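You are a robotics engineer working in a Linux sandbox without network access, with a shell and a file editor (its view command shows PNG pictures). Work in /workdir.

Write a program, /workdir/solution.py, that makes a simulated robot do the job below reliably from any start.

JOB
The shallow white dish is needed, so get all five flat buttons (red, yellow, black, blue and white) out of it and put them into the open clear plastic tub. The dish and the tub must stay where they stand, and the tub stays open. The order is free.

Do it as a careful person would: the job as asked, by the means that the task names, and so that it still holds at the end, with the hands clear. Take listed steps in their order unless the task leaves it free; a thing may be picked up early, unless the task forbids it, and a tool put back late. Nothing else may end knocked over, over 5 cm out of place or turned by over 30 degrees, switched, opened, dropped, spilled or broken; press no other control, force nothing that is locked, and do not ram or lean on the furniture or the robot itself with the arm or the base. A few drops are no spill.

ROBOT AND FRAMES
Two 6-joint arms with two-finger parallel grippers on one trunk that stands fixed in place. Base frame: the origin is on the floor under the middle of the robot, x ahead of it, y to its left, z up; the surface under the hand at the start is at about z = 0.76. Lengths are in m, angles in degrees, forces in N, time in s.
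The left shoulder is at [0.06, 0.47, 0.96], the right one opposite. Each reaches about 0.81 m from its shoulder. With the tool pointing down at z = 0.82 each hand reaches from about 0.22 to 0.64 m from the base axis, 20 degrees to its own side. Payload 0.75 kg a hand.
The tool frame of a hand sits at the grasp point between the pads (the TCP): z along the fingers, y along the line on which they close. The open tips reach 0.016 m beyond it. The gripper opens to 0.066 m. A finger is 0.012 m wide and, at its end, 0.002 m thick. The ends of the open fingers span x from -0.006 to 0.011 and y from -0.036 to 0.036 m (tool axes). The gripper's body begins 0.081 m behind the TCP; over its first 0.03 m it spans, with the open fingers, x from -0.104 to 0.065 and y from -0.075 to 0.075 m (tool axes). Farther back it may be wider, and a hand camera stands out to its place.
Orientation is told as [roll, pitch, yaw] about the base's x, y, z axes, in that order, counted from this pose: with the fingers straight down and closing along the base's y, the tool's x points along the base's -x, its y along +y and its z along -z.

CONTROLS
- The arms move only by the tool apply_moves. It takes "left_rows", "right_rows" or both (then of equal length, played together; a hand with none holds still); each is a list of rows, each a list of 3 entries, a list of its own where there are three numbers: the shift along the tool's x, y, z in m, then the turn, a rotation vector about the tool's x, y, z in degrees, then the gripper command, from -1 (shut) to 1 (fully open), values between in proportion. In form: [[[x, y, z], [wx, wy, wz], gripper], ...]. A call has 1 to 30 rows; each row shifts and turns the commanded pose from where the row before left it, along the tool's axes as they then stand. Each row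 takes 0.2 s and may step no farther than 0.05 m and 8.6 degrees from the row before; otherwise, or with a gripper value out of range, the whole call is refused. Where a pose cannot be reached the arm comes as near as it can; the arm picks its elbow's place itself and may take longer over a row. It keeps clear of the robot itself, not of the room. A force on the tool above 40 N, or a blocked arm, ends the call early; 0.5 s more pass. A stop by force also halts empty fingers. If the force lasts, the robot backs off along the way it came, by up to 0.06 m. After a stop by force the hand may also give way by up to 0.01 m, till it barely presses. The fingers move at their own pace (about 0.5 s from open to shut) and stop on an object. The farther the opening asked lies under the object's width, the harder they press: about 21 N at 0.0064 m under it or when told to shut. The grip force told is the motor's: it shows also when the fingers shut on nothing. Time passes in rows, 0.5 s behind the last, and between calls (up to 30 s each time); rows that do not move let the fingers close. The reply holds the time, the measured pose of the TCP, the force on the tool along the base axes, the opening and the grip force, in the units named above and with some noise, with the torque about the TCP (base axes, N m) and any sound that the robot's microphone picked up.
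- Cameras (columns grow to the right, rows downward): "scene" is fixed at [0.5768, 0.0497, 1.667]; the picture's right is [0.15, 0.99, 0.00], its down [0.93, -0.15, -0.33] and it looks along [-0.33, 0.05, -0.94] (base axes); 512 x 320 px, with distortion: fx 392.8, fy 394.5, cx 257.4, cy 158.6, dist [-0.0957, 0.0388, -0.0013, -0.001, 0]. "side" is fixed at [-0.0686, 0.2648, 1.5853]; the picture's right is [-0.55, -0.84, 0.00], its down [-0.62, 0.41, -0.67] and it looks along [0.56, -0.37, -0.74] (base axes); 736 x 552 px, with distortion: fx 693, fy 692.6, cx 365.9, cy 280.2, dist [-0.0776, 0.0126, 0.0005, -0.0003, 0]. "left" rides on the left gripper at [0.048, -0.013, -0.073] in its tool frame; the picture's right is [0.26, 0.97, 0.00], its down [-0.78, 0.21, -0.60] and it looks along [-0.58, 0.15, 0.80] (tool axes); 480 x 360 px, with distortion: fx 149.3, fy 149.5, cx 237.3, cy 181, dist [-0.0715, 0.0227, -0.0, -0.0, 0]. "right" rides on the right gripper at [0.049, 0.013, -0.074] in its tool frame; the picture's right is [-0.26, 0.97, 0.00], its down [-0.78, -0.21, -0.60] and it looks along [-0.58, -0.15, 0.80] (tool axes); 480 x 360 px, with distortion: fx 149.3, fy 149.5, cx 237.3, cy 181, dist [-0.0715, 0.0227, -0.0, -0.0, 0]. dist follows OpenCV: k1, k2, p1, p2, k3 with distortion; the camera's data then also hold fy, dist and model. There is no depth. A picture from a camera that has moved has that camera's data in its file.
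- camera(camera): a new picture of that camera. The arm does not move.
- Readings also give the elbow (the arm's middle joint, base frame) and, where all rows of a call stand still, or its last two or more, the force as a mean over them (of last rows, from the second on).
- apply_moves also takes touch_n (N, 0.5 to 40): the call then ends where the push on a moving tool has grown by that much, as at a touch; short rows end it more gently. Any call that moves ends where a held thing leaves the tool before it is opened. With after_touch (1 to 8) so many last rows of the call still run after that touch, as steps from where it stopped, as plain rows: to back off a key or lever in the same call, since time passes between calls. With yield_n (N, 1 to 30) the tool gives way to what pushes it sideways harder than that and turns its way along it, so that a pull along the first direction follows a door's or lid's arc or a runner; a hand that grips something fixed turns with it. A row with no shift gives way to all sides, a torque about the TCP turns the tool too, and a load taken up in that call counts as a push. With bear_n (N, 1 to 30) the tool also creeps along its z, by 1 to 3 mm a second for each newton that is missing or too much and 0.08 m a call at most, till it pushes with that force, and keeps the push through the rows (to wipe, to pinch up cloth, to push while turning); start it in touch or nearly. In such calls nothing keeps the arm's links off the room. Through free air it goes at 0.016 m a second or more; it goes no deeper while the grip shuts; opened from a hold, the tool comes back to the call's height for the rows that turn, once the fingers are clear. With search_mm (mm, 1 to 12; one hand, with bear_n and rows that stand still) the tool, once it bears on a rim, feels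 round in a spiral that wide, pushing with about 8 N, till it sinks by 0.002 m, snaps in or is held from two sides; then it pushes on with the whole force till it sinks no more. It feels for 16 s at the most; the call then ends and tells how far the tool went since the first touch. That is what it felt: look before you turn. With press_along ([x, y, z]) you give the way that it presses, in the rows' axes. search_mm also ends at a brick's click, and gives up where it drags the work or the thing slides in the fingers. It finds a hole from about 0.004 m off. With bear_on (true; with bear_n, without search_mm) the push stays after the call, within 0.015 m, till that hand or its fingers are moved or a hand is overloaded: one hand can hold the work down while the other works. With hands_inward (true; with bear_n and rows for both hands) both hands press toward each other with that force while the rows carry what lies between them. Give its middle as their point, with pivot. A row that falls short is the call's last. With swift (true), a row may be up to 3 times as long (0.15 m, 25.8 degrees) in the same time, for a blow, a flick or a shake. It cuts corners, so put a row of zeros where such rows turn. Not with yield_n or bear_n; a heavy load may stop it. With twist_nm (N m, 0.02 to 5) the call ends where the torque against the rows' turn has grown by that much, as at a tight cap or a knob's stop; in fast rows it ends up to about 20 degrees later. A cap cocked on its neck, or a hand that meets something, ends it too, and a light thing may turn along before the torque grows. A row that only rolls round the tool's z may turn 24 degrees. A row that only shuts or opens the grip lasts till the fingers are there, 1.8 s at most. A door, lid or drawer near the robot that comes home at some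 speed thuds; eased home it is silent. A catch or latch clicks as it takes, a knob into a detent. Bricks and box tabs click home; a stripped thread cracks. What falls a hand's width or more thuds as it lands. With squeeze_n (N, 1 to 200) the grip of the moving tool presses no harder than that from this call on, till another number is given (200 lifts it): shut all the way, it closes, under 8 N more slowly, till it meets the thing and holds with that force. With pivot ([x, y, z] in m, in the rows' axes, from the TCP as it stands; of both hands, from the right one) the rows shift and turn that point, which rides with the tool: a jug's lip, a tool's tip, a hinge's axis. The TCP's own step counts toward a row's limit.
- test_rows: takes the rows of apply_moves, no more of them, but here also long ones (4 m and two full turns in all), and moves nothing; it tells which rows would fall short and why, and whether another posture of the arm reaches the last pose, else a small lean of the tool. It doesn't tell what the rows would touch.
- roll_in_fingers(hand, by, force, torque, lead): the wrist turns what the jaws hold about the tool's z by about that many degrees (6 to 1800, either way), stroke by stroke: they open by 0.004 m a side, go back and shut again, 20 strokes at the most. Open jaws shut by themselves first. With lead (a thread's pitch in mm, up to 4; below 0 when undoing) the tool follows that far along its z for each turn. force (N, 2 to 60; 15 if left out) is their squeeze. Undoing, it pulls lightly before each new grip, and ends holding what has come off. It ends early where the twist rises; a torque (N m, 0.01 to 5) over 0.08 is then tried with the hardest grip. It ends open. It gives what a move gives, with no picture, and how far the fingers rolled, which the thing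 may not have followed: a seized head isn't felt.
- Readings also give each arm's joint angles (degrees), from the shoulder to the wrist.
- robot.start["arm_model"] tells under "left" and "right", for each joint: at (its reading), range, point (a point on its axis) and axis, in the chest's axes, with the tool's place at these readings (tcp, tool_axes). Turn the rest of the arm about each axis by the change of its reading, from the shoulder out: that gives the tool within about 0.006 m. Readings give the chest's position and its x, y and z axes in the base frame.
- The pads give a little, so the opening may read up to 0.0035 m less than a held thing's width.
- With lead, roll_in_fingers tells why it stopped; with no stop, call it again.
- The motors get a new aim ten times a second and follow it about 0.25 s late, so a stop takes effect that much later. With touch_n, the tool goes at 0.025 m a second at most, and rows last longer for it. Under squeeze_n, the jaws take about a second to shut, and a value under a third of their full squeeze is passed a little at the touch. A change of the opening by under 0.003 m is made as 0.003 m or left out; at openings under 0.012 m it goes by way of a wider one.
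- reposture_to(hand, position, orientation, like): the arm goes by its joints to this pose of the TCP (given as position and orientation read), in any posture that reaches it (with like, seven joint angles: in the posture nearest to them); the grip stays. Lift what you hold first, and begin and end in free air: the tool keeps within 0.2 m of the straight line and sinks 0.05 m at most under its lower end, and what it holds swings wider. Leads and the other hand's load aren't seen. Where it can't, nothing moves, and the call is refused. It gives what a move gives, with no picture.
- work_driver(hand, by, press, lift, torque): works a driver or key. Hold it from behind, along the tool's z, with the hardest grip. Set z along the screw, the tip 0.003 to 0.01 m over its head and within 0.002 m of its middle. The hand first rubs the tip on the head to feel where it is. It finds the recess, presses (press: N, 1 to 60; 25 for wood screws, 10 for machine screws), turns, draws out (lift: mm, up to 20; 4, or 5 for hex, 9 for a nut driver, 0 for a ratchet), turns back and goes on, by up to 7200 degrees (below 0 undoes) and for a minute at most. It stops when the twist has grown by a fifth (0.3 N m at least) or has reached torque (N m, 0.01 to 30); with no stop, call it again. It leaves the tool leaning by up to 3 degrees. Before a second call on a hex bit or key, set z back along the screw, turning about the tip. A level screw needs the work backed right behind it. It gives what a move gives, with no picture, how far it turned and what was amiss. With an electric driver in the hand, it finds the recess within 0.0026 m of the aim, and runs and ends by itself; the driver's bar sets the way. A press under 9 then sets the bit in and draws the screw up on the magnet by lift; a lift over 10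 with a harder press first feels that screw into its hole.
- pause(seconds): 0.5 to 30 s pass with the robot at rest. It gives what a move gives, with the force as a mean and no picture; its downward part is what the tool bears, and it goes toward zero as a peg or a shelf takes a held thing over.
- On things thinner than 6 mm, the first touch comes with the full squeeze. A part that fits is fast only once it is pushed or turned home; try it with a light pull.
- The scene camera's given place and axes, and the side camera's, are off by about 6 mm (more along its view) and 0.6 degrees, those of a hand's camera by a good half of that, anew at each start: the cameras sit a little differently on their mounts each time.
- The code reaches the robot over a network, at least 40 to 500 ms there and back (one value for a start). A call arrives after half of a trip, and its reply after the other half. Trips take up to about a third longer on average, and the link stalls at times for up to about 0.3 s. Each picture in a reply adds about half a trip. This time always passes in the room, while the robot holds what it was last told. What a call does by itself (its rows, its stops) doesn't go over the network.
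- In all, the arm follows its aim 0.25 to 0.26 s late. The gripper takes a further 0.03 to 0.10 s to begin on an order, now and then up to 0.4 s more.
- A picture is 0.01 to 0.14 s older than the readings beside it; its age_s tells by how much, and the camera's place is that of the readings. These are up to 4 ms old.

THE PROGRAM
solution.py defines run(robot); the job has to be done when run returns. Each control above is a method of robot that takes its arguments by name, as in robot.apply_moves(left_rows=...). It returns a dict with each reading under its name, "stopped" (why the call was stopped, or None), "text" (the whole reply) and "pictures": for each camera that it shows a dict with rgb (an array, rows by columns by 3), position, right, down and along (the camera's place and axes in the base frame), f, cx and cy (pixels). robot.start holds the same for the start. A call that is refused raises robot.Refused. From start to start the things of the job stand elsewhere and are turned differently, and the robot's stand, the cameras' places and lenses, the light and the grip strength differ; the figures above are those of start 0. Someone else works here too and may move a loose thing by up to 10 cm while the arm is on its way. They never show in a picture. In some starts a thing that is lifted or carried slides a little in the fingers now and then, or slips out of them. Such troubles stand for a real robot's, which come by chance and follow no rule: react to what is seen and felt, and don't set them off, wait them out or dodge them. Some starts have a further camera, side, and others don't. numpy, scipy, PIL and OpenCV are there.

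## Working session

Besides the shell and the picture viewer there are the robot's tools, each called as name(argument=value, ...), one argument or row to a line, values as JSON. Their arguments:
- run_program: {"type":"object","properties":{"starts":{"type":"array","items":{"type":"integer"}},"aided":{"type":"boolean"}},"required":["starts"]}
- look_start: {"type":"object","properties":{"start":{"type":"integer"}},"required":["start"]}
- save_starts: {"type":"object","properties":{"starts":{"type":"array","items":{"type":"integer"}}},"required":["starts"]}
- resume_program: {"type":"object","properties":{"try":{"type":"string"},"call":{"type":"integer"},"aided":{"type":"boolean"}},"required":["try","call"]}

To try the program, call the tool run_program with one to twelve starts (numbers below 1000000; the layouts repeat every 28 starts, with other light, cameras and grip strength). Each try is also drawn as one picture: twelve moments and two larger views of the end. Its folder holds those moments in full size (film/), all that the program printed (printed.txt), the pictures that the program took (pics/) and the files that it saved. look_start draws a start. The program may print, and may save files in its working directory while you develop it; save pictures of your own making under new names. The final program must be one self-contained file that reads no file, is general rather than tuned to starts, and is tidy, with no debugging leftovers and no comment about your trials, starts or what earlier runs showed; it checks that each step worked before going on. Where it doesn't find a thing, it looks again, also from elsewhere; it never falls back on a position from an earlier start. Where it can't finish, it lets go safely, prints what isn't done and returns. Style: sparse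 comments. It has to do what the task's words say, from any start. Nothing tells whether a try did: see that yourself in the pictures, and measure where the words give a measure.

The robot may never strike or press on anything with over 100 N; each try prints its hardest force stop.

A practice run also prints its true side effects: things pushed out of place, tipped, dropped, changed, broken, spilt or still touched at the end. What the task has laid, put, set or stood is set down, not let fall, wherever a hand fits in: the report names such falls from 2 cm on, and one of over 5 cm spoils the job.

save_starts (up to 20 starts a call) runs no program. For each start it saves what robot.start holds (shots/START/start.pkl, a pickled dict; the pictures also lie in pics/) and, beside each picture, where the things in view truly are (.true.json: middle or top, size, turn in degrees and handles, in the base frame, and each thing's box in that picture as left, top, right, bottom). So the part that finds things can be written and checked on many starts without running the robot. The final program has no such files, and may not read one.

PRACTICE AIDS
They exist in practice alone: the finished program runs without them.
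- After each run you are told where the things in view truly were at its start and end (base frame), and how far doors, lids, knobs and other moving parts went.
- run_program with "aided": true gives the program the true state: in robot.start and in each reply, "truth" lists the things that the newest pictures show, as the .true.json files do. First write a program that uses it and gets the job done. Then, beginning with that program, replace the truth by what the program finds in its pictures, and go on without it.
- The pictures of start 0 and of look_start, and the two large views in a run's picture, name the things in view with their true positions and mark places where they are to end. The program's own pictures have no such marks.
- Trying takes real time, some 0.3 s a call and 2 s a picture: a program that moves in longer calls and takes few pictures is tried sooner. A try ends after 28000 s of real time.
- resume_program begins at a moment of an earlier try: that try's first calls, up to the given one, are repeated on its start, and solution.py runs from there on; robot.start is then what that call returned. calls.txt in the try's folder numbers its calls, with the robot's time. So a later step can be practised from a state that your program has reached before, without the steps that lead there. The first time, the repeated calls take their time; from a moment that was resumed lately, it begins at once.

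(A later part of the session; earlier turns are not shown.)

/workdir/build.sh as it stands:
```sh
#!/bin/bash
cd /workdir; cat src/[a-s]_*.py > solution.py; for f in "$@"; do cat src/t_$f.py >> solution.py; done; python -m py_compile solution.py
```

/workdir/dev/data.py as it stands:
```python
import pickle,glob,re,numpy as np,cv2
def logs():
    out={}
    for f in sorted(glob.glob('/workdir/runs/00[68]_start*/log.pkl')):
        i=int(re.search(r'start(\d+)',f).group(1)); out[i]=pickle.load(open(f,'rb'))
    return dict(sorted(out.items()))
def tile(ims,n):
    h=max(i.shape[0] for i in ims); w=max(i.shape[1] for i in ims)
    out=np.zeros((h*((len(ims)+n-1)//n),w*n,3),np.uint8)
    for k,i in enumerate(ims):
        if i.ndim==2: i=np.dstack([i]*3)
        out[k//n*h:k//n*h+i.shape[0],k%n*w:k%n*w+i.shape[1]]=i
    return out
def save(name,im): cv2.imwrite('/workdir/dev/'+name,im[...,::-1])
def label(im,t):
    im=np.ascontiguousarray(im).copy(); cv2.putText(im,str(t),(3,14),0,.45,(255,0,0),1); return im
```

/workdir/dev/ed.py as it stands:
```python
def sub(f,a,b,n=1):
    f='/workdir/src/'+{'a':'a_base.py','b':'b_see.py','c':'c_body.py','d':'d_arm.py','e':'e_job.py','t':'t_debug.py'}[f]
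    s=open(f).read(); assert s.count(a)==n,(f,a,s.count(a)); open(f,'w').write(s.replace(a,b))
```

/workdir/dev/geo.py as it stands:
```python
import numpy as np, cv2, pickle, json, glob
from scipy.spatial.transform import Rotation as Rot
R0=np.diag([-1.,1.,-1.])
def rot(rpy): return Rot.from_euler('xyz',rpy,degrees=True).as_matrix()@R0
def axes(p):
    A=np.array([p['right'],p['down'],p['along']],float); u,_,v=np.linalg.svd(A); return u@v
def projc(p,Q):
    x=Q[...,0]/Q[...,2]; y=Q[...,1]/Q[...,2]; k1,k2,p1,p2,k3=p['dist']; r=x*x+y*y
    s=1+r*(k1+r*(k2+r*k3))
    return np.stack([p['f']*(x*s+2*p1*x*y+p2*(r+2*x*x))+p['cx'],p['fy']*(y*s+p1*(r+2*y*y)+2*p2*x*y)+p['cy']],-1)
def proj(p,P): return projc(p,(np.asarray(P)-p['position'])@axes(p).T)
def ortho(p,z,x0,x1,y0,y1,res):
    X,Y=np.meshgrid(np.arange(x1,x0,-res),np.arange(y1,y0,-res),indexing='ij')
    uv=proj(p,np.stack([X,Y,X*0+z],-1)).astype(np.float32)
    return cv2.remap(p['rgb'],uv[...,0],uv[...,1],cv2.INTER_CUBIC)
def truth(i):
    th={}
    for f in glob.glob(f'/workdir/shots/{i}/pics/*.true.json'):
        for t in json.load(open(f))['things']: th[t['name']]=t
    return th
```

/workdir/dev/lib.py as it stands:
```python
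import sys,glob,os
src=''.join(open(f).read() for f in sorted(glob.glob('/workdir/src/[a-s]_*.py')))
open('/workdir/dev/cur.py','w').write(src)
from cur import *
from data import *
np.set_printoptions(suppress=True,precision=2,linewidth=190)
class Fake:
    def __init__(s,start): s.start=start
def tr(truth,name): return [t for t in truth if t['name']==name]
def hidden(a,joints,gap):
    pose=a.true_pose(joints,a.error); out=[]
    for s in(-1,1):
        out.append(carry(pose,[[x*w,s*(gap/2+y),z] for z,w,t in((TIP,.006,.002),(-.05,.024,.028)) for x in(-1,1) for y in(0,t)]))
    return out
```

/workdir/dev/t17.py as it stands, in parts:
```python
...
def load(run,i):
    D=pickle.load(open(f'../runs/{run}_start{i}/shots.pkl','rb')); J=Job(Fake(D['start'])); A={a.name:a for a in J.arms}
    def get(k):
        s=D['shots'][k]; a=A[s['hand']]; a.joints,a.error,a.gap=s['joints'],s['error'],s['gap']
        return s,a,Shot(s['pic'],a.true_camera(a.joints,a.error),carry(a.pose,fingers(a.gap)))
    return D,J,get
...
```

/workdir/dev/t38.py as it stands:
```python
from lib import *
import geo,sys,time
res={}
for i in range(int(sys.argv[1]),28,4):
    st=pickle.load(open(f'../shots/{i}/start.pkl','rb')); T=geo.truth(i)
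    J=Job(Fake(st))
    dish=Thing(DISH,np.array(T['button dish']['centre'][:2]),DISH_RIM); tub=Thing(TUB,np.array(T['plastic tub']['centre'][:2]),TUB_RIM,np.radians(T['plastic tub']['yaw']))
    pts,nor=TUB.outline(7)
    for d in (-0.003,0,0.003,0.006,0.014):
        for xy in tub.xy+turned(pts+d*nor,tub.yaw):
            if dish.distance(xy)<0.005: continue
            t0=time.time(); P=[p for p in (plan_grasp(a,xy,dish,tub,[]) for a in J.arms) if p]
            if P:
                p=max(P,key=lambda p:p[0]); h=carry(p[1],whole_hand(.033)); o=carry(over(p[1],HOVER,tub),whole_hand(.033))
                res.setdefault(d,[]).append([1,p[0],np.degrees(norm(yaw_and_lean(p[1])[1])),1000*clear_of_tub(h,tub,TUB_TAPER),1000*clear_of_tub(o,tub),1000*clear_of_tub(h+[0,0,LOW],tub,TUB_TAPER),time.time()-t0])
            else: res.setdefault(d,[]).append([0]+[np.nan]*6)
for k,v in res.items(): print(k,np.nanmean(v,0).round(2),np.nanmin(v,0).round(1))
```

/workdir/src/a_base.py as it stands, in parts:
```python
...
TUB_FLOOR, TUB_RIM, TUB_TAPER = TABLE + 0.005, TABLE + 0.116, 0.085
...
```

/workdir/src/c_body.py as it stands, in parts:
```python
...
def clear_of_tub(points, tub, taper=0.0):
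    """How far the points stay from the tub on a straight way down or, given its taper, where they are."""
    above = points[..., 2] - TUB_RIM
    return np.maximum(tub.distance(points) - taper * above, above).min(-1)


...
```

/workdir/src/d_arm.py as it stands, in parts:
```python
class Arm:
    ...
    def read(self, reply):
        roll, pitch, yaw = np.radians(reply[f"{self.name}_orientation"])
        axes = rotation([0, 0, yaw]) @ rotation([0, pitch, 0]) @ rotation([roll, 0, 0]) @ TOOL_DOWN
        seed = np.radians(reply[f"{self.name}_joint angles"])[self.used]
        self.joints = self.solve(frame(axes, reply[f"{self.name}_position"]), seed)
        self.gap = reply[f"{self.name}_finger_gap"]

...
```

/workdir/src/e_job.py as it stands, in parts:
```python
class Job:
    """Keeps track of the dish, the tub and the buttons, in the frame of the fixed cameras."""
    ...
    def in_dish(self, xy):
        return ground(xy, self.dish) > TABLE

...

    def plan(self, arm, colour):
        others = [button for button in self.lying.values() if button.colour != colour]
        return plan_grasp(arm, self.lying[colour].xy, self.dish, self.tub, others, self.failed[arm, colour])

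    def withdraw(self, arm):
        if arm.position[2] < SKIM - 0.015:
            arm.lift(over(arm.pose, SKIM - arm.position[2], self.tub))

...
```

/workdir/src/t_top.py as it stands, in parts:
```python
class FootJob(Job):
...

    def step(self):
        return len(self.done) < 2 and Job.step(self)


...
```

```bash
cd /workdir; for s in 0 10 13 2 22 3 7 17; do echo "--- $s"; grep -E 'PLANT|touch_down ==== .* lean (2|3)|TRUE plastic' -A0 runs/030_start$s/log.txt | cut -c1-130; grep -E 'move .* 8[12][0-9]\.[0-9]\] yaw .* lean (25|3)' runs/030_start$s/log.txt | cut -c1-100 | head -8; done 2>&1 | head -120
```

```text
--- 0
[0 c0] ==== TRUE plastic tub [383.0, -44.0, 818.0] 152.0 0
--
==== PLANT [361.6, 20.5] 2.8
--
[63 c43] touch_down ==== True lean 30 gap 20 at [3.7, -2.2, 0.0] F [-7.7, 14.6, 7.5]
--
[66 c46] ==== TRUE plastic tub [385.0, -46.0, 818.0] 151.0 0
--
==== PLANT [457.8, 9.5] 6.2
--
[148 c96] touch_down ==== False lean 30 gap 20 at [1.8, -0.9, 4.1] F [-13.9, 11.0, 5.2]
[52 c33] move l to [349.1, 35.6, 823.1] yaw -30 lean 30 err [0.2, 0.3, 2.5] rot [-0.4, -0.2, 0.2] ga
[66 c45] move l to [350.4, 36.9, 825.0] yaw -30 lean 31 err [1.6, -2.0, 2.0] rot [-0.3, -0.4, -0.2] 
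[138 c88] move l to [470.1, 20.3, 823.1] yaw -120 lean 30 err [1.3, -0.2, 2.6] rot [-0.1, -0.3, 0.3]
[150 c97] move l to [472.2, 19.2, 825.0] yaw -120 lean 30 err [1.0, -1.5, 3.4] rot [-0.1, -0.2, -0.3
--- 10
[0 c0] ==== TRUE plastic tub [412.0, -158.0, 818.0] -175.0 0
--
==== PLANT [396.9, -96.2] 3.2
--
[66 c45] touch_down ==== True lean 30 gap 20 at [0.7, -2.6, 0.8] F [-14.4, 21.0, 6.9]
--
[69 c48] ==== TRUE plastic tub [413.0, -162.0, 818.0] -174.0 0
--
==== PLANT [439.8, -96.5] 3.6
--
[225 c151] touch_down ==== False lean 35 gap 20 at [0.7, -2.3, 3.0] F [-13.3, 16.1, 5.5]
--
[231 c154] ==== TRUE plastic tub [413.0, -165.0, 818.0] -175.0 0
[57 c37] move l to [391.1, -76.2, 823.1] yaw -83 lean 30 err [-0.9, 0.9, -0.6] rot [-0.1, -0.2, -0.2
[69 c47] move l to [390.8, -76.2, 825.0] yaw -83 lean 31 err [1.3, -0.2, -2.5] rot [-0.1, 0.2, -0.2]
[218 c145] move l to [444.6, -78.4, 823.0] yaw -90 lean 35 err [-0.8, -1.3, 1.5] rot [-0.5, -0.8, -0
[227 c152] move l to [446.4, -78.5, 825.0] yaw -90 lean 35 err [0.2, 1.7, -5.1] rot [0.4, 0.4, -0.1]
--- 13
[0 c0] ==== TRUE plastic tub [306.0, -101.0, 818.0] -71.0 0
--
==== PLANT [302.4, -41.6] 2.6
--
[62 c42] touch_down ==== True lean 30 gap 20 at [0.5, -2.1, 0.7] F [-2.8, 6.8, 5.3]
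--
[65 c45] ==== TRUE plastic tub [307.0, -105.0, 818.0] -73.0 0
--
==== PLANT [277.7, -52.6] 4.3
--
[165 c114] touch_down ==== True lean 30 gap 20 at [1.7, -1.3, 2.3] F [1.8, -3.6, 6.6]
--
[168 c117] ==== TRUE plastic tub [308.0, -108.0, 818.0] -73.0 0
--
[194 c136] touch_down ==== True lean 30 gap 24 at [1.9, -3.0, -1.0] F [-4.1, 6.5, 5.6]
[54 c35] move l to [303.8, -22.1, 823.1] yaw -75 lean 30 err [1.3, 0.5, 3.0] rot [-0.1, -0.2, -0.0] 
[65 c44] move l to [304.9, -22.1, 825.0] yaw -75 lean 31 err [-0.1, 0.9, -0.1] rot [0.2, -0.0, -0.3]
[156 c106] move l to [272.5, -34.3, 823.1] yaw -75 lean 30 err [2.1, 0.5, 1.2] rot [-0.1, -0.4, -0.0
[168 c116] move l to [273.9, -33.8, 825.0] yaw -75 lean 31 err [1.0, -3.4, 1.7] rot [-0.3, -0.3, 0.0
[181 c122] move l to [306.5, -26.7, 823.1] yaw -75 lean 30 err [-1.8, -1.6, 0.4] rot [0.4, -0.1, 0.1
[197 c138] move l to [310.2, -26.3, 825.0] yaw -76 lean 31 err [-1.1, 1.0, -0.0] rot [-0.3, -0.0, -0
--- 2
[0 c0] ==== TRUE plastic tub [368.0, -209.0, 818.0] 32.0 0
--
==== PLANT [315.8, -153.7] 6.3
--
[74 c43] touch_down ==== True lean 30 gap 20 at [0.9, 0.6, 0.6] F [-8.1, 18.3, 6.0]
--
[124 c74] touch_down ==== True lean 25 gap 34 at [-1.0, -0.2, -0.6] F [1.7, 0.6, 7.9]
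--
==== PLANT [354.9, -134.1] 3.3
--
[191 c109] touch_down ==== True lean 30 gap 20 at [0.2, -2.4, 0.6] F [-9.4, 20.2, 5.3]
--
[195 c112] ==== TRUE plastic tub [371.0, -215.0, 818.0] 31.0 0
--
[226 c132] touch_down ==== True lean 30 gap 25 at [1.2, 2.5, 0.0] F [-4.5, -7.5, 6.2]
[64 c36] move l to [304.2, -140.8, 823.1] yaw -60 lean 30 err [1.3, -2.3, 5.8] rot [-0.8, -0.5, -0.1
[78 c45] move l to [305.2, -140.1, 825.0] yaw -60 lean 30 err [2.7, -1.2, 1.8] rot [-0.4, -0.1, 0.0]
[111 c61] move r to [300.5, -146.7, 823.1] yaw -60 lean 25 err [1.0, 1.9, -0.4] rot [-0.1, -0.1, 0.4
[183 c104] move l to [351.2, -115.5, 823.1] yaw -60 lean 30 err [1.4, -0.6, 7.8] rot [-0.6, -0.7, 0.
[195 c111] move l to [350.8, -115.9, 825.0] yaw -60 lean 30 err [-0.5, -1.1, -2.1] rot [0.3, -0.0, -
[210 c118] move r to [348.2, -129.5, 823.1] yaw -60 lean 30 err [-1.3, -0.7, 0.2] rot [0.1, -0.1, -0
[229 c134] move r to [351.1, -127.7, 825.0] yaw -60 lean 30 err [-0.1, 0.2, -1.1] rot [-0.2, 0.1, -0
--- 22
[0 c0] ==== TRUE plastic tub [356.0, -131.0, 818.0] 60.0 0
--
==== PLANT [316.2, -78.3] 3.3
--
[70 c40] touch_down ==== False lean 30 gap 20 at [1.6, 0.4, 4.3] F [-6.1, 14.6, 7.2]
--
==== PLANT [350.2, -45.6] 6.9
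--
[218 c125] touch_down ==== False lean 30 gap 20 at [0.1, -1.7, 3.6] F [-4.7, 5.7, 6.8]
[59 c32] move l to [301.1, -65.4, 823.1] yaw -30 lean 30 err [2.8, -0.0, 1.6] rot [-0.2, 0.2, 0.1] g
[72 c41] move l to [302.1, -63.9, 825.0] yaw -30 lean 30 err [-1.2, -0.7, -1.3] rot [0.1, -0.1, -0.3
[207 c117] move l to [348.6, -33.7, 823.1] yaw -90 lean 30 err [0.3, -1.0, 1.4] rot [-0.1, -0.3, -0.
[220 c126] move l to [348.3, -33.8, 825.0] yaw -90 lean 30 err [-0.1, -0.5, -0.3] rot [-0.0, -0.0, -
--- 3
[0 c0] ==== TRUE plastic tub [318.0, -183.0, 818.0] -14.0 0
--
==== PLANT [375.8, -207.5] 5.3
--
[87 c52] touch_down ==== True lean 30 gap 21 at [0.8, 0.7, 1.1] F [-9.5, -6.1, 6.4]
--
[91 c55] ==== TRUE plastic tub [314.0, -182.0, 818.0] -14.0 0
--
==== PLANT [363.6, -233.8] 4.1
--
[174 c106] touch_down ==== True lean 30 gap 20 at [-0.8, 1.1, 1.0] F [-0.7, -1.9, 11.0]
--
[178 c109] ==== TRUE plastic tub [311.0, -181.0, 818.0] -15.0 0
[77 c44] move r to [393.0, -212.1, 823.1] yaw 165 lean 30 err [-0.6, -0.8, 1.7] rot [0.1, -0.1, 0.0]
[91 c54] move r to [393.2, -211.3, 825.0] yaw 165 lean 30 err [-0.6, 0.1, -1.5] rot [0.2, -0.1, -0.2
[165 c98] move r to [378.7, -244.9, 823.1] yaw 165 lean 30 err [0.5, 1.3, -1.1] rot [0.2, 0.1, 0.1] 
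[178 c108] move r to [378.7, -244.5, 825.0] yaw 165 lean 30 err [0.7, 2.5, 0.1] rot [0.1, 0.0, 0.0] 
--- 7
[0 c0] ==== TRUE plastic tub [305.0, -32.0, 818.0] 55.0 0
--
==== PLANT [381.2, -14.8] 3.5
--
[80 c49] touch_down ==== True lean 30 gap 20 at [1.6, -2.1, 2.2] F [-4.4, 5.1, 2.6]
--
[123 c76] ==== TRUE plastic tub [305.0, -35.0, 818.0] 53.0 0
--
```

```bash
cd /workdir; grep -v ' play ' runs/030_start10/log.txt | grep -B22 -A3 'dismiss ==== black' | cut -c1-170; echo; grep -v ' play ' runs/030_start17/log.txt | grep -B16 -A14 "pick ==== right ('red',) -> False" | cut -c1-170
```

```text
[238 c156] move l to [306.0, -2.5, 821.0] yaw -90 lean 0 err [1.0, -1.3, 2.2] rot [0.1, 0.1, -0.0] gap 20.4 F [-9.1, 17.9, 2.8]  
[241 c157] move l to [306.0, -2.5, 785.0] yaw -90 lean 0 err [0.8, -2.5, 0.2] rot [-0.2, -0.0, -0.1] gap 20.4 F [1.4, -2.5, 5.9]  
[242 c158] move l to [306.0, -2.5, 785.0] yaw -90 lean 0 err [0.3, -0.9, -1.9] rot [-0.0, -0.1, -0.2] gap 20.4 F [10.7, -19.3, -5.9]  
[244 c159] move l to [306.3, -3.4, 778.5] yaw -90 lean 0 err [0.2, 1.7, -1.4] rot [0.1, -0.1, -0.0] gap 20.4 F [2.5, -3.9, 4.9]  
[248 c164] touch_down ==== True lean 0 gap 20 at [0.4, 0.1, -0.1] F [-0.7, 3.5, 6.9]
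[249 c165] grip l gap 30.0 at [308.2, -2.3, 776.0] 0.1 F [1.4, -0.2, 7.2] 
[251 c166] move l to [308.2, -2.3, 825.0] yaw -90 lean 1 err [-3.2, 1.4, -3.9] rot [0.5, 0.4, -0.3] gap 30.4 F [-0.8, 1.2, -9.5]  
[251 c167] shot 29
[251 c167] look black[305.2, 2.1]0.97
[251 c167] set_down ==== left (array([0.306, 0.   ]),) -> None tub [417.1, -164.8] 0.82 0.992 done ['yellow'] lying ['black', 'blue', 'red', 'white'] holds False
[255 c168] move l to [280.0, 400.0, 1000.0] yaw 0 lean 0 err [-2.8, -0.5, -0.6] rot [-1.2, -0.1, 0.1] gap 30.4 F [12.7, -5.6, 2.4]  
[255 c169] survey True dish [432.3, 52.6] tub [417.1, -164.8] 0.82 cpu 40 wall 536
[261 c170] move r to [306.4, 4.2, 927.0] yaw 60 lean 0 err [-0.1, 0.5, 1.1] rot [-0.5, -0.7, -0.1] gap 34.4 F [-11.6, -24.6, -5.8]  
[261 c171] shot 30
[261 c171] look black[302.8, 1.1]0.97
[264 c172] move r to [304.1, 3.3, 821.0] yaw 60 lean 0 err [0.5, 0.1, 0.9] rot [-0.0, -0.2, 0.1] gap 34.4 F [3.7, 5.5, 5.1]  
[264 c173] shot 31
[264 c173] look 
[264 c174] check_tub past the arm [417.1, -164.8] 0.80 0.992 
[266 c175] move r to [304.1, 3.3, 789.0] yaw 60 lean 0 err [-0.6, -0.6, 0.2] rot [0.2, -0.0, 0.1] gap 34.4 F [2.3, 4.8, 5.2]  
[266 c176] shot 32
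[266 c176] look 
[266 c176] dismiss ==== black
[267 c177] move r to [303.0, 2.3, 825.0] yaw 60 lean 0 err [1.6, 0.1, 0.5] rot [-0.2, 0.1, 0.1] gap 34.4 F [2.6, 6.1, -7.2]  
[267 c177] pick ==== right ('black',) -> False tub [417.1, -164.8] 0.82 0.992 done ['yellow'] lying ['blue', 'red', 'white'] holds False
[271 c178] move r to [280.0, -400.0, 1000.0] yaw 0 lean 0 err [-2.8, 0.5, -2.7] rot [0.9, -0.3, 0.1] gap 34.4 F [12.0, 5.1, 3.4]  

[137 c88] look red[294.4, 36.8]0.97
[137 c88] calibrate r n3 j [0.0, 0.0, 0.0, -0.6, -0.0, -1.9] s [-0.0, 0.0, -0.2, 0.7, -1.1, 0.4] [0.1, 0.0, -0.0] rms 0.22
[140 c89] move r to [403.3, -140.3, 927.0] yaw 44 lean 0 err [-0.1, 0.5, -2.4] rot [0.2, 0.2, -0.0] gap 30.0 F [16.1, 16.3, 0.2]  
[140 c90] shot 16
[140 c90] look 
[143 c91] move r to [280.0, -400.0, 1000.0] yaw 0 lean 0 err [-0.7, -0.9, -0.3] rot [0.6, 0.3, 0.5] gap 30.0 F [13.4, 3.8, 2.0]  
[143 c92] survey True dish [436.0, 137.2] tub [403.2, -140.3] 0.72 cpu 22 wall 312
[143 c92] calibrate r n3 j [0.0, 0.0, 0.0, -0.6, -0.0, -1.9] s [6.5, -7.4, -0.2, 0.7, -1.1, 0.4] [0.1, 0.0, -0.0] rms 0.22
[143 c92] calibrate ==== right ('red', np.float64(0.0)) -> True tub [403.2, -140.3] 0.72 0.973 done [] lying ['black', 'blue', 'red', 'white', 'yellow'] holds False
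[148 c93] move r to [305.3, 27.9, 927.0] yaw 68 lean 0 err [-3.1, -0.2, -1.0] rot [1.4, -1.9, -0.6] gap 34.1 F [-12.5, -27.6, -4.8]  
[148 c94] shot 17
[148 c94] calibrate r n4 j [0.0, 0.0, 0.0, -1.9, -0.1, -2.4] s [2.3, -2.7, -0.2, 0.5, -1.9, 0.8] [0.1, 0.0, -0.0] rms 0.21
[148 c94] look red[308.0, 25.5]0.96
[150 c95] move r to [308.9, 27.8, 821.0] yaw 68 lean 0 err [-0.2, 1.8, 1.3] rot [0.3, -0.1, 0.3] gap 34.1 F [2.8, 5.0, 5.4]  
[150 c96] shot 18
[150 c96] look red[344.5, -33.8]0.96
[150 c96] pick ==== right ('red',) -> False tub [403.2, -140.3] 0.72 0.973 done [] lying ['black', 'blue', 'red', 'white', 'yellow'] holds False
[154 c97] move r to [280.0, -400.0, 1000.0] yaw 0 lean 0 err [1.4, 1.1, -1.6] rot [0.9, 0.4, -0.1] gap 34.1 F [13.0, 5.5, 3.2]  
[154 c98] survey True dish [436.1, 137.1] tub [403.2, -140.3] 0.72 cpu 24 wall 332
[162 c99] move r to [341.4, -28.3, 927.0] yaw 120 lean 25 err [-1.3, 0.4, -0.5] rot [3.7, -3.3, -0.2] gap 34.1 F [-12.6, -26.4, -4.1]  
[162 c100] shot 19
[162 c100] calibrate r n5 j [0.0, 0.1, 0.1, -1.7, 0.0, -2.6] s [3.2, -2.8, -0.4, 0.4, -1.9, 0.8] [0.1, 0.0, -0.0] rms 0.18
[162 c100] look red[344.5, -33.8]0.99
[165 c101] move r to [341.3, -28.4, 821.0] yaw 120 lean 25 err [-0.9, 1.0, 1.7] rot [0.2, -0.5, -0.1] gap 34.1 F [-5.5, -11.4, 4.5]  
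[165 c102] shot 20
[165 c102] calibrate r n6 j [-0.0, 0.1, 0.1, -2.7, 0.9, -2.3] s [2.7, 2.8, -0.7, 0.8, -2.4, -0.9] [0.0, 0.1, -0.0] rms 0.20
[165 c102] look red[347.6, -34.9]0.94
[165 c103] check_tub past the arm [403.4, -140.3] 0.80 0.971 
[167 c104] move r to [344.4, -29.5, 789.0] yaw 120 lean 25 err [-0.3, 0.4, -0.7] rot [-0.1, 0.1, 0.3] gap 34.1 F [2.6, 5.2, 3.9]  
[167 c105] shot 21
[167 c105] calibrate r n7 j [-0.0, 0.2, 0.1, -2.6, 0.6, -2.5] s [2.8, 2.3, -1.3, 0.4, -2.5, -1.2] [0.0, 0.1, -0.0] rms 0.41
```

```bash
cd /workdir/dev; cat > t39.py <<'E'
from t17 import *
D,J,get=load('030',10); ims=[]
for k in (30,31,32):
    s,a,shot=get(k); print(k,[np.round(t['centre'],3).tolist() for t in tr(s['truth'],'button')]); ims.append(label(s['pic']['rgb'],k))
save('v.png',tile(ims,3))
E
python t39.py;  grep -v ' play ' ../runs/030_start10/log.txt | grep -A8 'dismiss ==== black' | cut -c1-170
```

```text
30 [[0.411, -0.151, 0.766], [0.389, -0.1, 0.762], [0.298, 0.002, 0.762], [0.413, 0.073, 0.766], [0.442, 0.072, 0.766]]
31 [[0.411, -0.151, 0.766], [0.389, -0.1, 0.762], [0.292, 0.061, 0.762], [0.413, 0.073, 0.766], [0.442, 0.072, 0.766]]
32 [[0.411, -0.151, 0.766], [0.389, -0.1, 0.762], [0.289, 0.094, 0.762], [0.413, 0.073, 0.766], [0.442, 0.072, 0.766]]
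[266 c176] dismiss ==== black
[267 c177] move r to [303.0, 2.3, 825.0] yaw 60 lean 0 err [1.6, 0.1, 0.5] rot [-0.2, 0.1, 0.1] gap 34.4 F [2.6, 6.1, -7.2]  
[267 c177] pick ==== right ('black',) -> False tub [417.1, -164.8] 0.82 0.992 done ['yellow'] lying ['blue', 'red', 'white'] holds False
[271 c178] move r to [280.0, -400.0, 1000.0] yaw 0 lean 0 err [-2.8, 0.5, -2.7] rot [0.9, -0.3, 0.1] gap 34.4 F [12.0, 5.1, 3.4]  
[271 c179] survey True dish [432.3, 52.6] tub [417.1, -164.9] 0.8 cpu 44 wall 574
[271 c180] search ==== lying [('white', [447.5, 71.4]), ('blue', [419.5, 73.0]), ('red', [395.5, -100.2]), ('black', [296.1, 95.2])] done ['yellow']
[278 c181] move r to [296.2, 96.1, 927.0] yaw 82 lean 10 err [-0.9, 1.6, 1.2] rot [6.5, -3.5, -0.4] gap 34.4 F [-12.4, -28.3, -3.5]  
[278 c182] shot 33
[278 c182] look black[294.9, 94.1]0.97
```

View /workdir/dev/v.png

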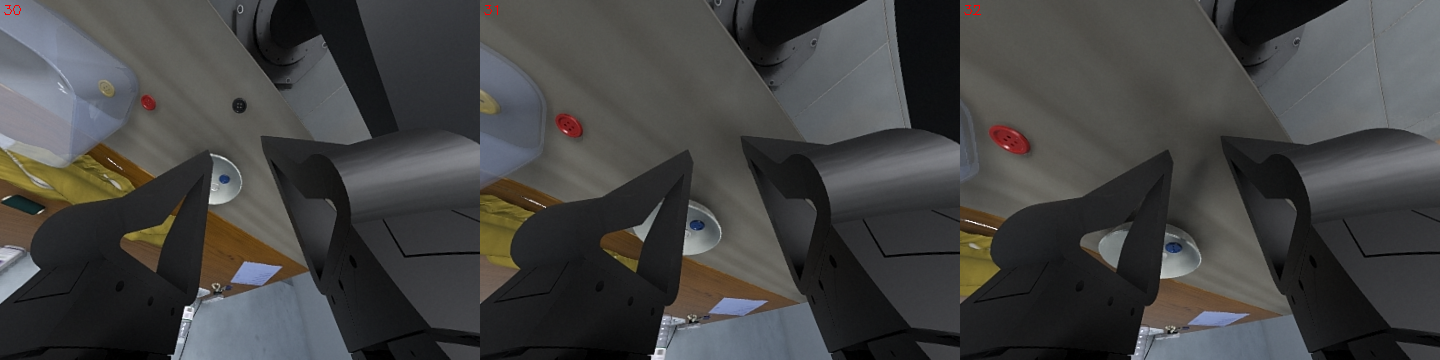

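```bash
cd /workdir/dev; python - <<'E'
from ed import sub
sub('c','''    return np.array([[x, y, z] for back, front, width, z in faces for x in np.linspace(back, front, 5)
                     for y in np.linspace(-width, width, int(width / 0.009) + 1)])
''','''    return np.array([[x, y, z] for back, front, width, z in faces
                     for x in np.linspace(back, front, int((front - back) / 0.007) + 1)
                     for y in np.linspace(-width, width, int(width / 0.009) + 1)])
''')
E
(python t38.py 0 & python t38.py 1 > b.txt; wait; cat b.txt)
cd ..; python - <<'E'
s=open('src/t_top.py').read()
s=s.replace('''    def step(self):
''','''    def plan(self, arm, colour):
        if self.in_dish(self.lying[colour].xy) and any(not self.in_dish(b.xy) for b in self.lying.values()):
            return None
        return Job.plan(self, arm, colour)

    def step(self):
''')
open('src/t_top.py','w').write(s)
E
./build.sh debug top
```

```text
-0.003 [ 0.92 -3.73 26.44 -0.56 10.54 -1.64  0.57] [ 0.  -5.9 25.  -4.7  8.8 -5.8  0.3]
0 [ 0.96 -2.65 27.87  1.9  10.82  0.91  0.56] [ 0.  -5.8 25.  -4.4  8.3 -5.5  0.3]
0.003 [ 0.98 -1.83 30.83  4.11 11.09  3.16  0.56] [ 0.  -5.4 25.  -3.4  8.7 -4.5  0.3]
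0.006 [ 1.   -0.97 30.    5.8  11.34  5.3   0.56] [ 1.  -5.9 25.  -4.   9.4 -5.1  0.3]
0.014 [ 1.   -0.57 29.8   7.59 11.71 10.28  0.56] [ 1.  -2.3 25.   3.2 10.3  2.3  0.2]
-0.003 [ 0.86 -3.83 26.19 -0.79 10.76 -1.88  0.55] [ 0.  -5.6 20.  -3.8  8.3 -4.9  0.5]
0 [ 0.88 -2.72 27.56  1.68 11.12  0.63  0.56] [ 0.  -4.8 25.  -2.6  8.6 -3.7  0.5]
0.003 [ 0.9  -1.92 31.02  4.03 11.31  3.04  0.56] [ 0.  -4.7 25.  -1.6  9.2 -2.7  0.5]
0.006 [ 0.9  -0.85 29.89  5.96 11.53  5.38  0.56] [ 0.  -3.1 25.   1.4  9.7  0.3  0.5]
0.014 [ 0.92 -0.63 29.67  7.67 11.81 10.81  0.57] [ 0.  -4.2 25.  -0.6 10.4 -1.7  0.4]
```

```bash
cd /workdir/dev; rm -rf /tmp/old; mkdir -p /tmp/old/dev; cp *.py /tmp/old/dev/; ln -s /workdir/shots /tmp/old/shots; ln -s /workdir/runs /tmp/old/runs; sed -i 's#/workdir/src/#/workdir/src_v5/#; s#/workdir/dev/cur.py#/tmp/old/dev/cur.py#' /tmp/old/dev/lib.py; (cd /tmp/old/dev; python t8.py > /tmp/old.txt 2>&1) & python t8.py > /tmp/new.txt 2>&1; wait; diff <(sed -E 's/ [0-9.]+s [0-9.]+s$//' /tmp/old.txt) <(sed -E 's/ [0-9.]+s [0-9.]+s$//' /tmp/new.txt); wc -l /tmp/old.txt /tmp/new.txt
```

```text
5,6c5,6
< 4 [0.43 0.15] [ 0.41 -0.05] falls 20 36 l1.0/0/34 l1.4/0/34 l1.4/0/34 l1.3/0/34 l1.6/0/34 | ~spot [316.  42.] tub 70 dish 99  r1.0/10/21 l0.9/10/21
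< 5 [0.38 0.  ] [ 0.35 -0.17] falls 20 70 r1.0/0/34 r1.4/5/34 r1.3/0/34 r1.3/0/34 r1.4/10/34 | spot [254.   0.] tub 142 dish 68  r1.7/0/74 l1.7/0/36
---
> 4 [0.43 0.15] [ 0.41 -0.05] falls 20 36 l1.0/0/34 l1.4/0/34 l1.4/0/34 l1.3/0/34 l1.6/0/34 | ~spot [316.  42.] tub 70 dish 99  r1.0/10/21 l0.9/15/22
> 5 [0.38 0.  ] [ 0.35 -0.17] falls 20 70 r1.0/0/34 r1.4/5/34 r1.3/0/34 r1.3/0/34 r1.5/5/34 | spot [254.   0.] tub 142 dish 68  r1.7/0/74 l1.7/0/36
8,12c8,12
< 7 [0.43 0.15] [ 0.3  -0.03] falls 20 20 l1.0/0/34 l1.4/0/34 l1.4/0/34 l1.3/0/34 l1.6/0/34 | spot [484.   0.] tub 110 dish 101  r1.3/15/27 l1.3/15/28
< 8 [0.38 0.  ] [ 0.41 -0.22] falls 20 85 r1.0/0/34 r1.4/5/34 r1.3/0/34 r1.3/5/34 r1.7/0/34 | spot [260.   0.] tub 200 dish 62  r1.7/0/123 l1.7/0/91
< 9 [0.43 0.05] [ 0.44 -0.1 ] falls 20 66 l1.0/0/34 l1.2/0/34 l1.0/10/34 l0.8/5/34 l0.9/20/34 | spot [298.   0.] tub 114 dish 83  r1.7/0/34 l1.7/0/33
< 10 [0.43 0.05] [ 0.41 -0.16] falls 20 81 l1.0/0/34 l1.4/0/34 l1.3/0/34 l1.3/0/34 l1.7/0/34 | spot [306.   0.] tub 120 dish 76  r1.7/0/36 l1.7/0/38
< 11 [0.38 0.1 ] [ 0.4  -0.06] falls 20 35 l1.0/0/34 l1.3/5/34 l1.3/0/34 l1.2/0/34 l1.3/10/34 | ~spot [302.  46.] tub 71 dish 37  r1.1/15/23 l1.1/15/23
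---
> 7 [0.43 0.15] [ 0.3  -0.03] falls 20 20 l1.0/0/34 l1.4/0/34 l1.4/0/34 l1.3/0/34 l1.6/0/34 | spot [484.   0.] tub 110 dish 101  r1.3/15/25 l1.3/15/28
> 8 [0.38 0.  ] [ 0.41 -0.22] falls 20 90 r1.0/0/34 r1.4/5/34 r1.3/0/34 r1.3/5/34 r1.7/0/34 | spot [260.   0.] tub 200 dish 62  r1.7/0/123 l1.7/0/91
> 9 [0.43 0.05] [ 0.44 -0.1 ] falls 20 66 l1.0/0/34 l1.2/0/34 l1.0/10/34 l0.8/0/27 l0.9/20/34 | spot [298.   0.] tub 114 dish 83  r1.7/0/34 l1.7/0/33
> 10 [0.43 0.05] [ 0.41 -0.16] falls 20 81 l1.0/0/34 l1.4/0/34 l1.3/0/34 l1.3/0/34 l1.7/0/34 | spot [306.   0.] tub 120 dish 76  r1.7/0/36 l1.7/0/26
> 11 [0.38 0.1 ] [ 0.4  -0.06] falls 20 35 l1.0/0/34 l1.3/5/34 l1.3/0/34 l1.2/0/34 l1.3/5/34 | ~spot [302.  46.] tub 71 dish 37  r1.1/5/15 l1.1/15/25
14,18c14,18
< 13 [0.43 0.15] [ 0.31 -0.1 ] falls 20 36 l1.0/0/34 l1.4/0/34 l1.4/0/34 l1.3/0/34 l1.6/0/34 | spot [286.  66.] tub 109 dish 109  r1.7/0/43 l1.7/0/28
< 14 [0.43 0.15] [ 0.42 -0.08] falls 20 46 l1.0/0/34 l1.4/0/34 l1.4/0/34 l1.3/0/34 l1.6/0/34 | ~spot [316.  42.] tub 88 dish 99  r1.6/0/26 l1.5/0/25
< 15 [0.38 0.1 ] [ 0.34 -0.1 ] falls 20 35 l1.0/0/34 l1.4/0/34 l1.3/0/34 l1.4/0/34 l1.7/0/34 | ~spot [302.  46.] tub 76 dish 37  r1.2/5/20 l1.3/10/26
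< 16 [0.38 0.1 ] [ 0.37 -0.11] falls 20 44 l1.0/0/34 l1.4/0/34 l1.3/0/34 l1.4/0/34 l1.7/0/34 | ~spot [302.  46.] tub 101 dish 37  r1.7/0/34 l1.6/0/27
< 17 [0.43 0.15] [ 0.4  -0.14] falls 20 73 l1.0/0/34 l1.4/0/34 l1.4/0/34 l1.3/0/34 l1.6/0/34 | ~spot [316.  24.] tub 111 dish 112  r1.7/0/28 l1.7/0/29
---
> 13 [0.43 0.15] [ 0.31 -0.1 ] falls 20 36 l1.0/0/34 l1.4/0/34 l1.4/0/34 l1.3/0/34 l1.6/0/34 | spot [286.  66.] tub 109 dish 109  r1.7/0/26 l1.7/0/28
> 14 [0.43 0.15] [ 0.42 -0.08] falls 20 46 l1.0/0/34 l1.4/0/34 l1.4/0/34 l1.3/0/34 l1.6/0/34 | ~spot [316.  42.] tub 88 dish 99  r1.7/0/25 l1.5/0/25
> 15 [0.38 0.1 ] [ 0.34 -0.1 ] falls 20 35 l1.0/0/34 l1.4/0/34 l1.3/0/34 l1.4/0/34 l1.7/0/34 | ~spot [302.  46.] tub 76 dish 37  r1.3/0/15 l1.3/10/26
> 16 [0.38 0.1 ] [ 0.37 -0.11] falls 20 44 l1.0/0/34 l1.4/0/34 l1.3/0/34 l1.4/0/34 l1.7/0/34 | ~spot [302.  46.] tub 101 dish 37  r1.7/0/34 l1.6/0/26
> 17 [0.43 0.15] [ 0.4  -0.14] falls 20 66 l1.0/0/34 l1.4/0/34 l1.4/0/34 l1.3/0/34 l1.6/0/34 | ~spot [316.  24.] tub 111 dish 112  r1.7/0/28 l1.7/0/29
21c21
< 20 [0.43 0.1 ] [ 0.38 -0.06] falls 20 29 l1.0/0/34 l1.3/0/34 l1.3/0/34 l1.3/0/34 l1.5/0/34 | ~spot [316. 110.] tub 110 dish 56  r1.3/15/26 l1.7/0/35
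---
> 20 [0.43 0.1 ] [ 0.38 -0.06] falls 20 29 l1.0/0/34 l1.4/0/34 l1.3/0/34 l1.3/0/34 l1.5/0/34 | ~spot [316. 110.] tub 110 dish 56  r1.3/15/26 l1.7/0/26
25c25
< 24 [0.43 0.15] [ 0.37 -0.06] falls 20 29 l1.0/0/34 l1.4/0/34 l1.4/0/34 l1.3/0/34 l1.6/0/34 | ~spot [316. 118.] tub 110 dish 60  r1.0/20/29 l1.7/0/36
---
> 24 [0.43 0.15] [ 0.37 -0.06] falls 20 29 l1.0/0/34 l1.4/0/34 l1.4/0/34 l1.3/0/34 l1.6/0/34 | ~spot [316. 118.] tub 110 dish 60  r1.0/20/21 l1.7/0/36
27c27
< 26 [0.38 0.1 ] [ 0.34 -0.1 ] falls 20 36 l1.0/0/34 l1.4/0/34 l1.3/0/34 l1.4/0/34 l1.7/0/34 | ~spot [302.  46.] tub 79 dish 37  r1.4/5/23 l1.3/10/26
---
> 26 [0.38 0.1 ] [ 0.34 -0.1 ] falls 20 36 l1.0/0/34 l1.4/0/34 l1.3/0/34 l1.4/0/34 l1.7/0/34 | ~spot [302.  46.] tub 79 dish 37  r1.4/5/23 l1.3/5/24
  28 /tmp/old.txt
  28 /tmp/new.txt
  56 total
```

```bash
cd /workdir/dev; python - <<'E'
from ed import sub
sub('c','''    by_tub = clear_of_tub(hands, tub, TUB_TAPER)
    costs = np.array(costs) + 450 * np.maximum(0.006 - by_tub, 0)
''','''    costs = np.array(costs) + 450 * np.maximum(0.006 - clear_of_tub(hands, tub, TUB_TAPER), 0)
    by_tub = clear_of_tub(hands, tub)
''')
E
python -c "import lib"; python t38.py 0 > b.txt & python t8.py > /tmp/new.txt 2>&1; wait; cat b.txt; diff <(sed -E 's/ [0-9.]+s [0-9.]+s$//' /tmp/old.txt) <(sed -E 's/ [0-9.]+s [0-9.]+s$//' /tmp/new.txt); cd ..; ./build.sh debug top
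```

```text
-0.003 [ 0.88 -4.12 26.4  -0.38 10.52 -1.45  0.62] [ 0.  -5.2 25.  -2.6  8.8 -3.7  0.4]
0 [ 0.94 -3.05 27.83  2.04 10.88  1.05  0.6 ] [ 0.  -5.1 25.  -2.1  9.4 -3.2  0.3]
0.003 [ 0.98 -2.3  30.83  4.16 11.12  3.32  0.59] [ 0.  -5.8 25.  -3.4  8.7 -4.5  0.3]
0.006 [ 0.98 -1.29 29.9   6.01 11.34  6.04  0.58] [ 0.  -4.8 25.  -1.3  9.4 -2.4  0.3]
0.014 [ 1.   -0.73 30.    7.75 11.77 13.09  0.58] [ 1.  -2.6 25.   3.2 10.3  2.3  0.3]
9c9
< 8 [0.38 0.  ] [ 0.41 -0.22] falls 20 85 r1.0/0/34 r1.4/5/34 r1.3/0/34 r1.3/5/34 r1.7/0/34 | spot [260.   0.] tub 200 dish 62  r1.7/0/123 l1.7/0/91
---
> 8 [0.38 0.  ] [ 0.41 -0.22] falls 20 90 r1.0/0/34 r1.4/5/34 r1.3/0/34 r1.3/5/34 r1.7/0/34 | spot [260.   0.] tub 200 dish 62  r1.7/0/123 l1.7/0/91
17,18c17,18
< 16 [0.38 0.1 ] [ 0.37 -0.11] falls 20 44 l1.0/0/34 l1.4/0/34 l1.3/0/34 l1.4/0/34 l1.7/0/34 | ~spot [302.  46.] tub 101 dish 37  r1.7/0/34 l1.6/0/27
< 17 [0.43 0.15] [ 0.4  -0.14] falls 20 73 l1.0/0/34 l1.4/0/34 l1.4/0/34 l1.3/0/34 l1.6/0/34 | ~spot [316.  24.] tub 111 dish 112  r1.7/0/28 l1.7/0/29
---
> 16 [0.38 0.1 ] [ 0.37 -0.11] falls 20 44 l1.0/0/34 l1.4/0/34 l1.3/0/34 l1.4/0/34 l1.7/0/34 | ~spot [302.  46.] tub 101 dish 37  r1.7/0/34 l1.6/0/26
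> 17 [0.43 0.15] [ 0.4  -0.14] falls 20 66 l1.0/0/34 l1.4/0/34 l1.4/0/34 l1.3/0/34 l1.6/0/34 | ~spot [316.  24.] tub 111 dish 112  r1.7/0/28 l1.7/0/29
```

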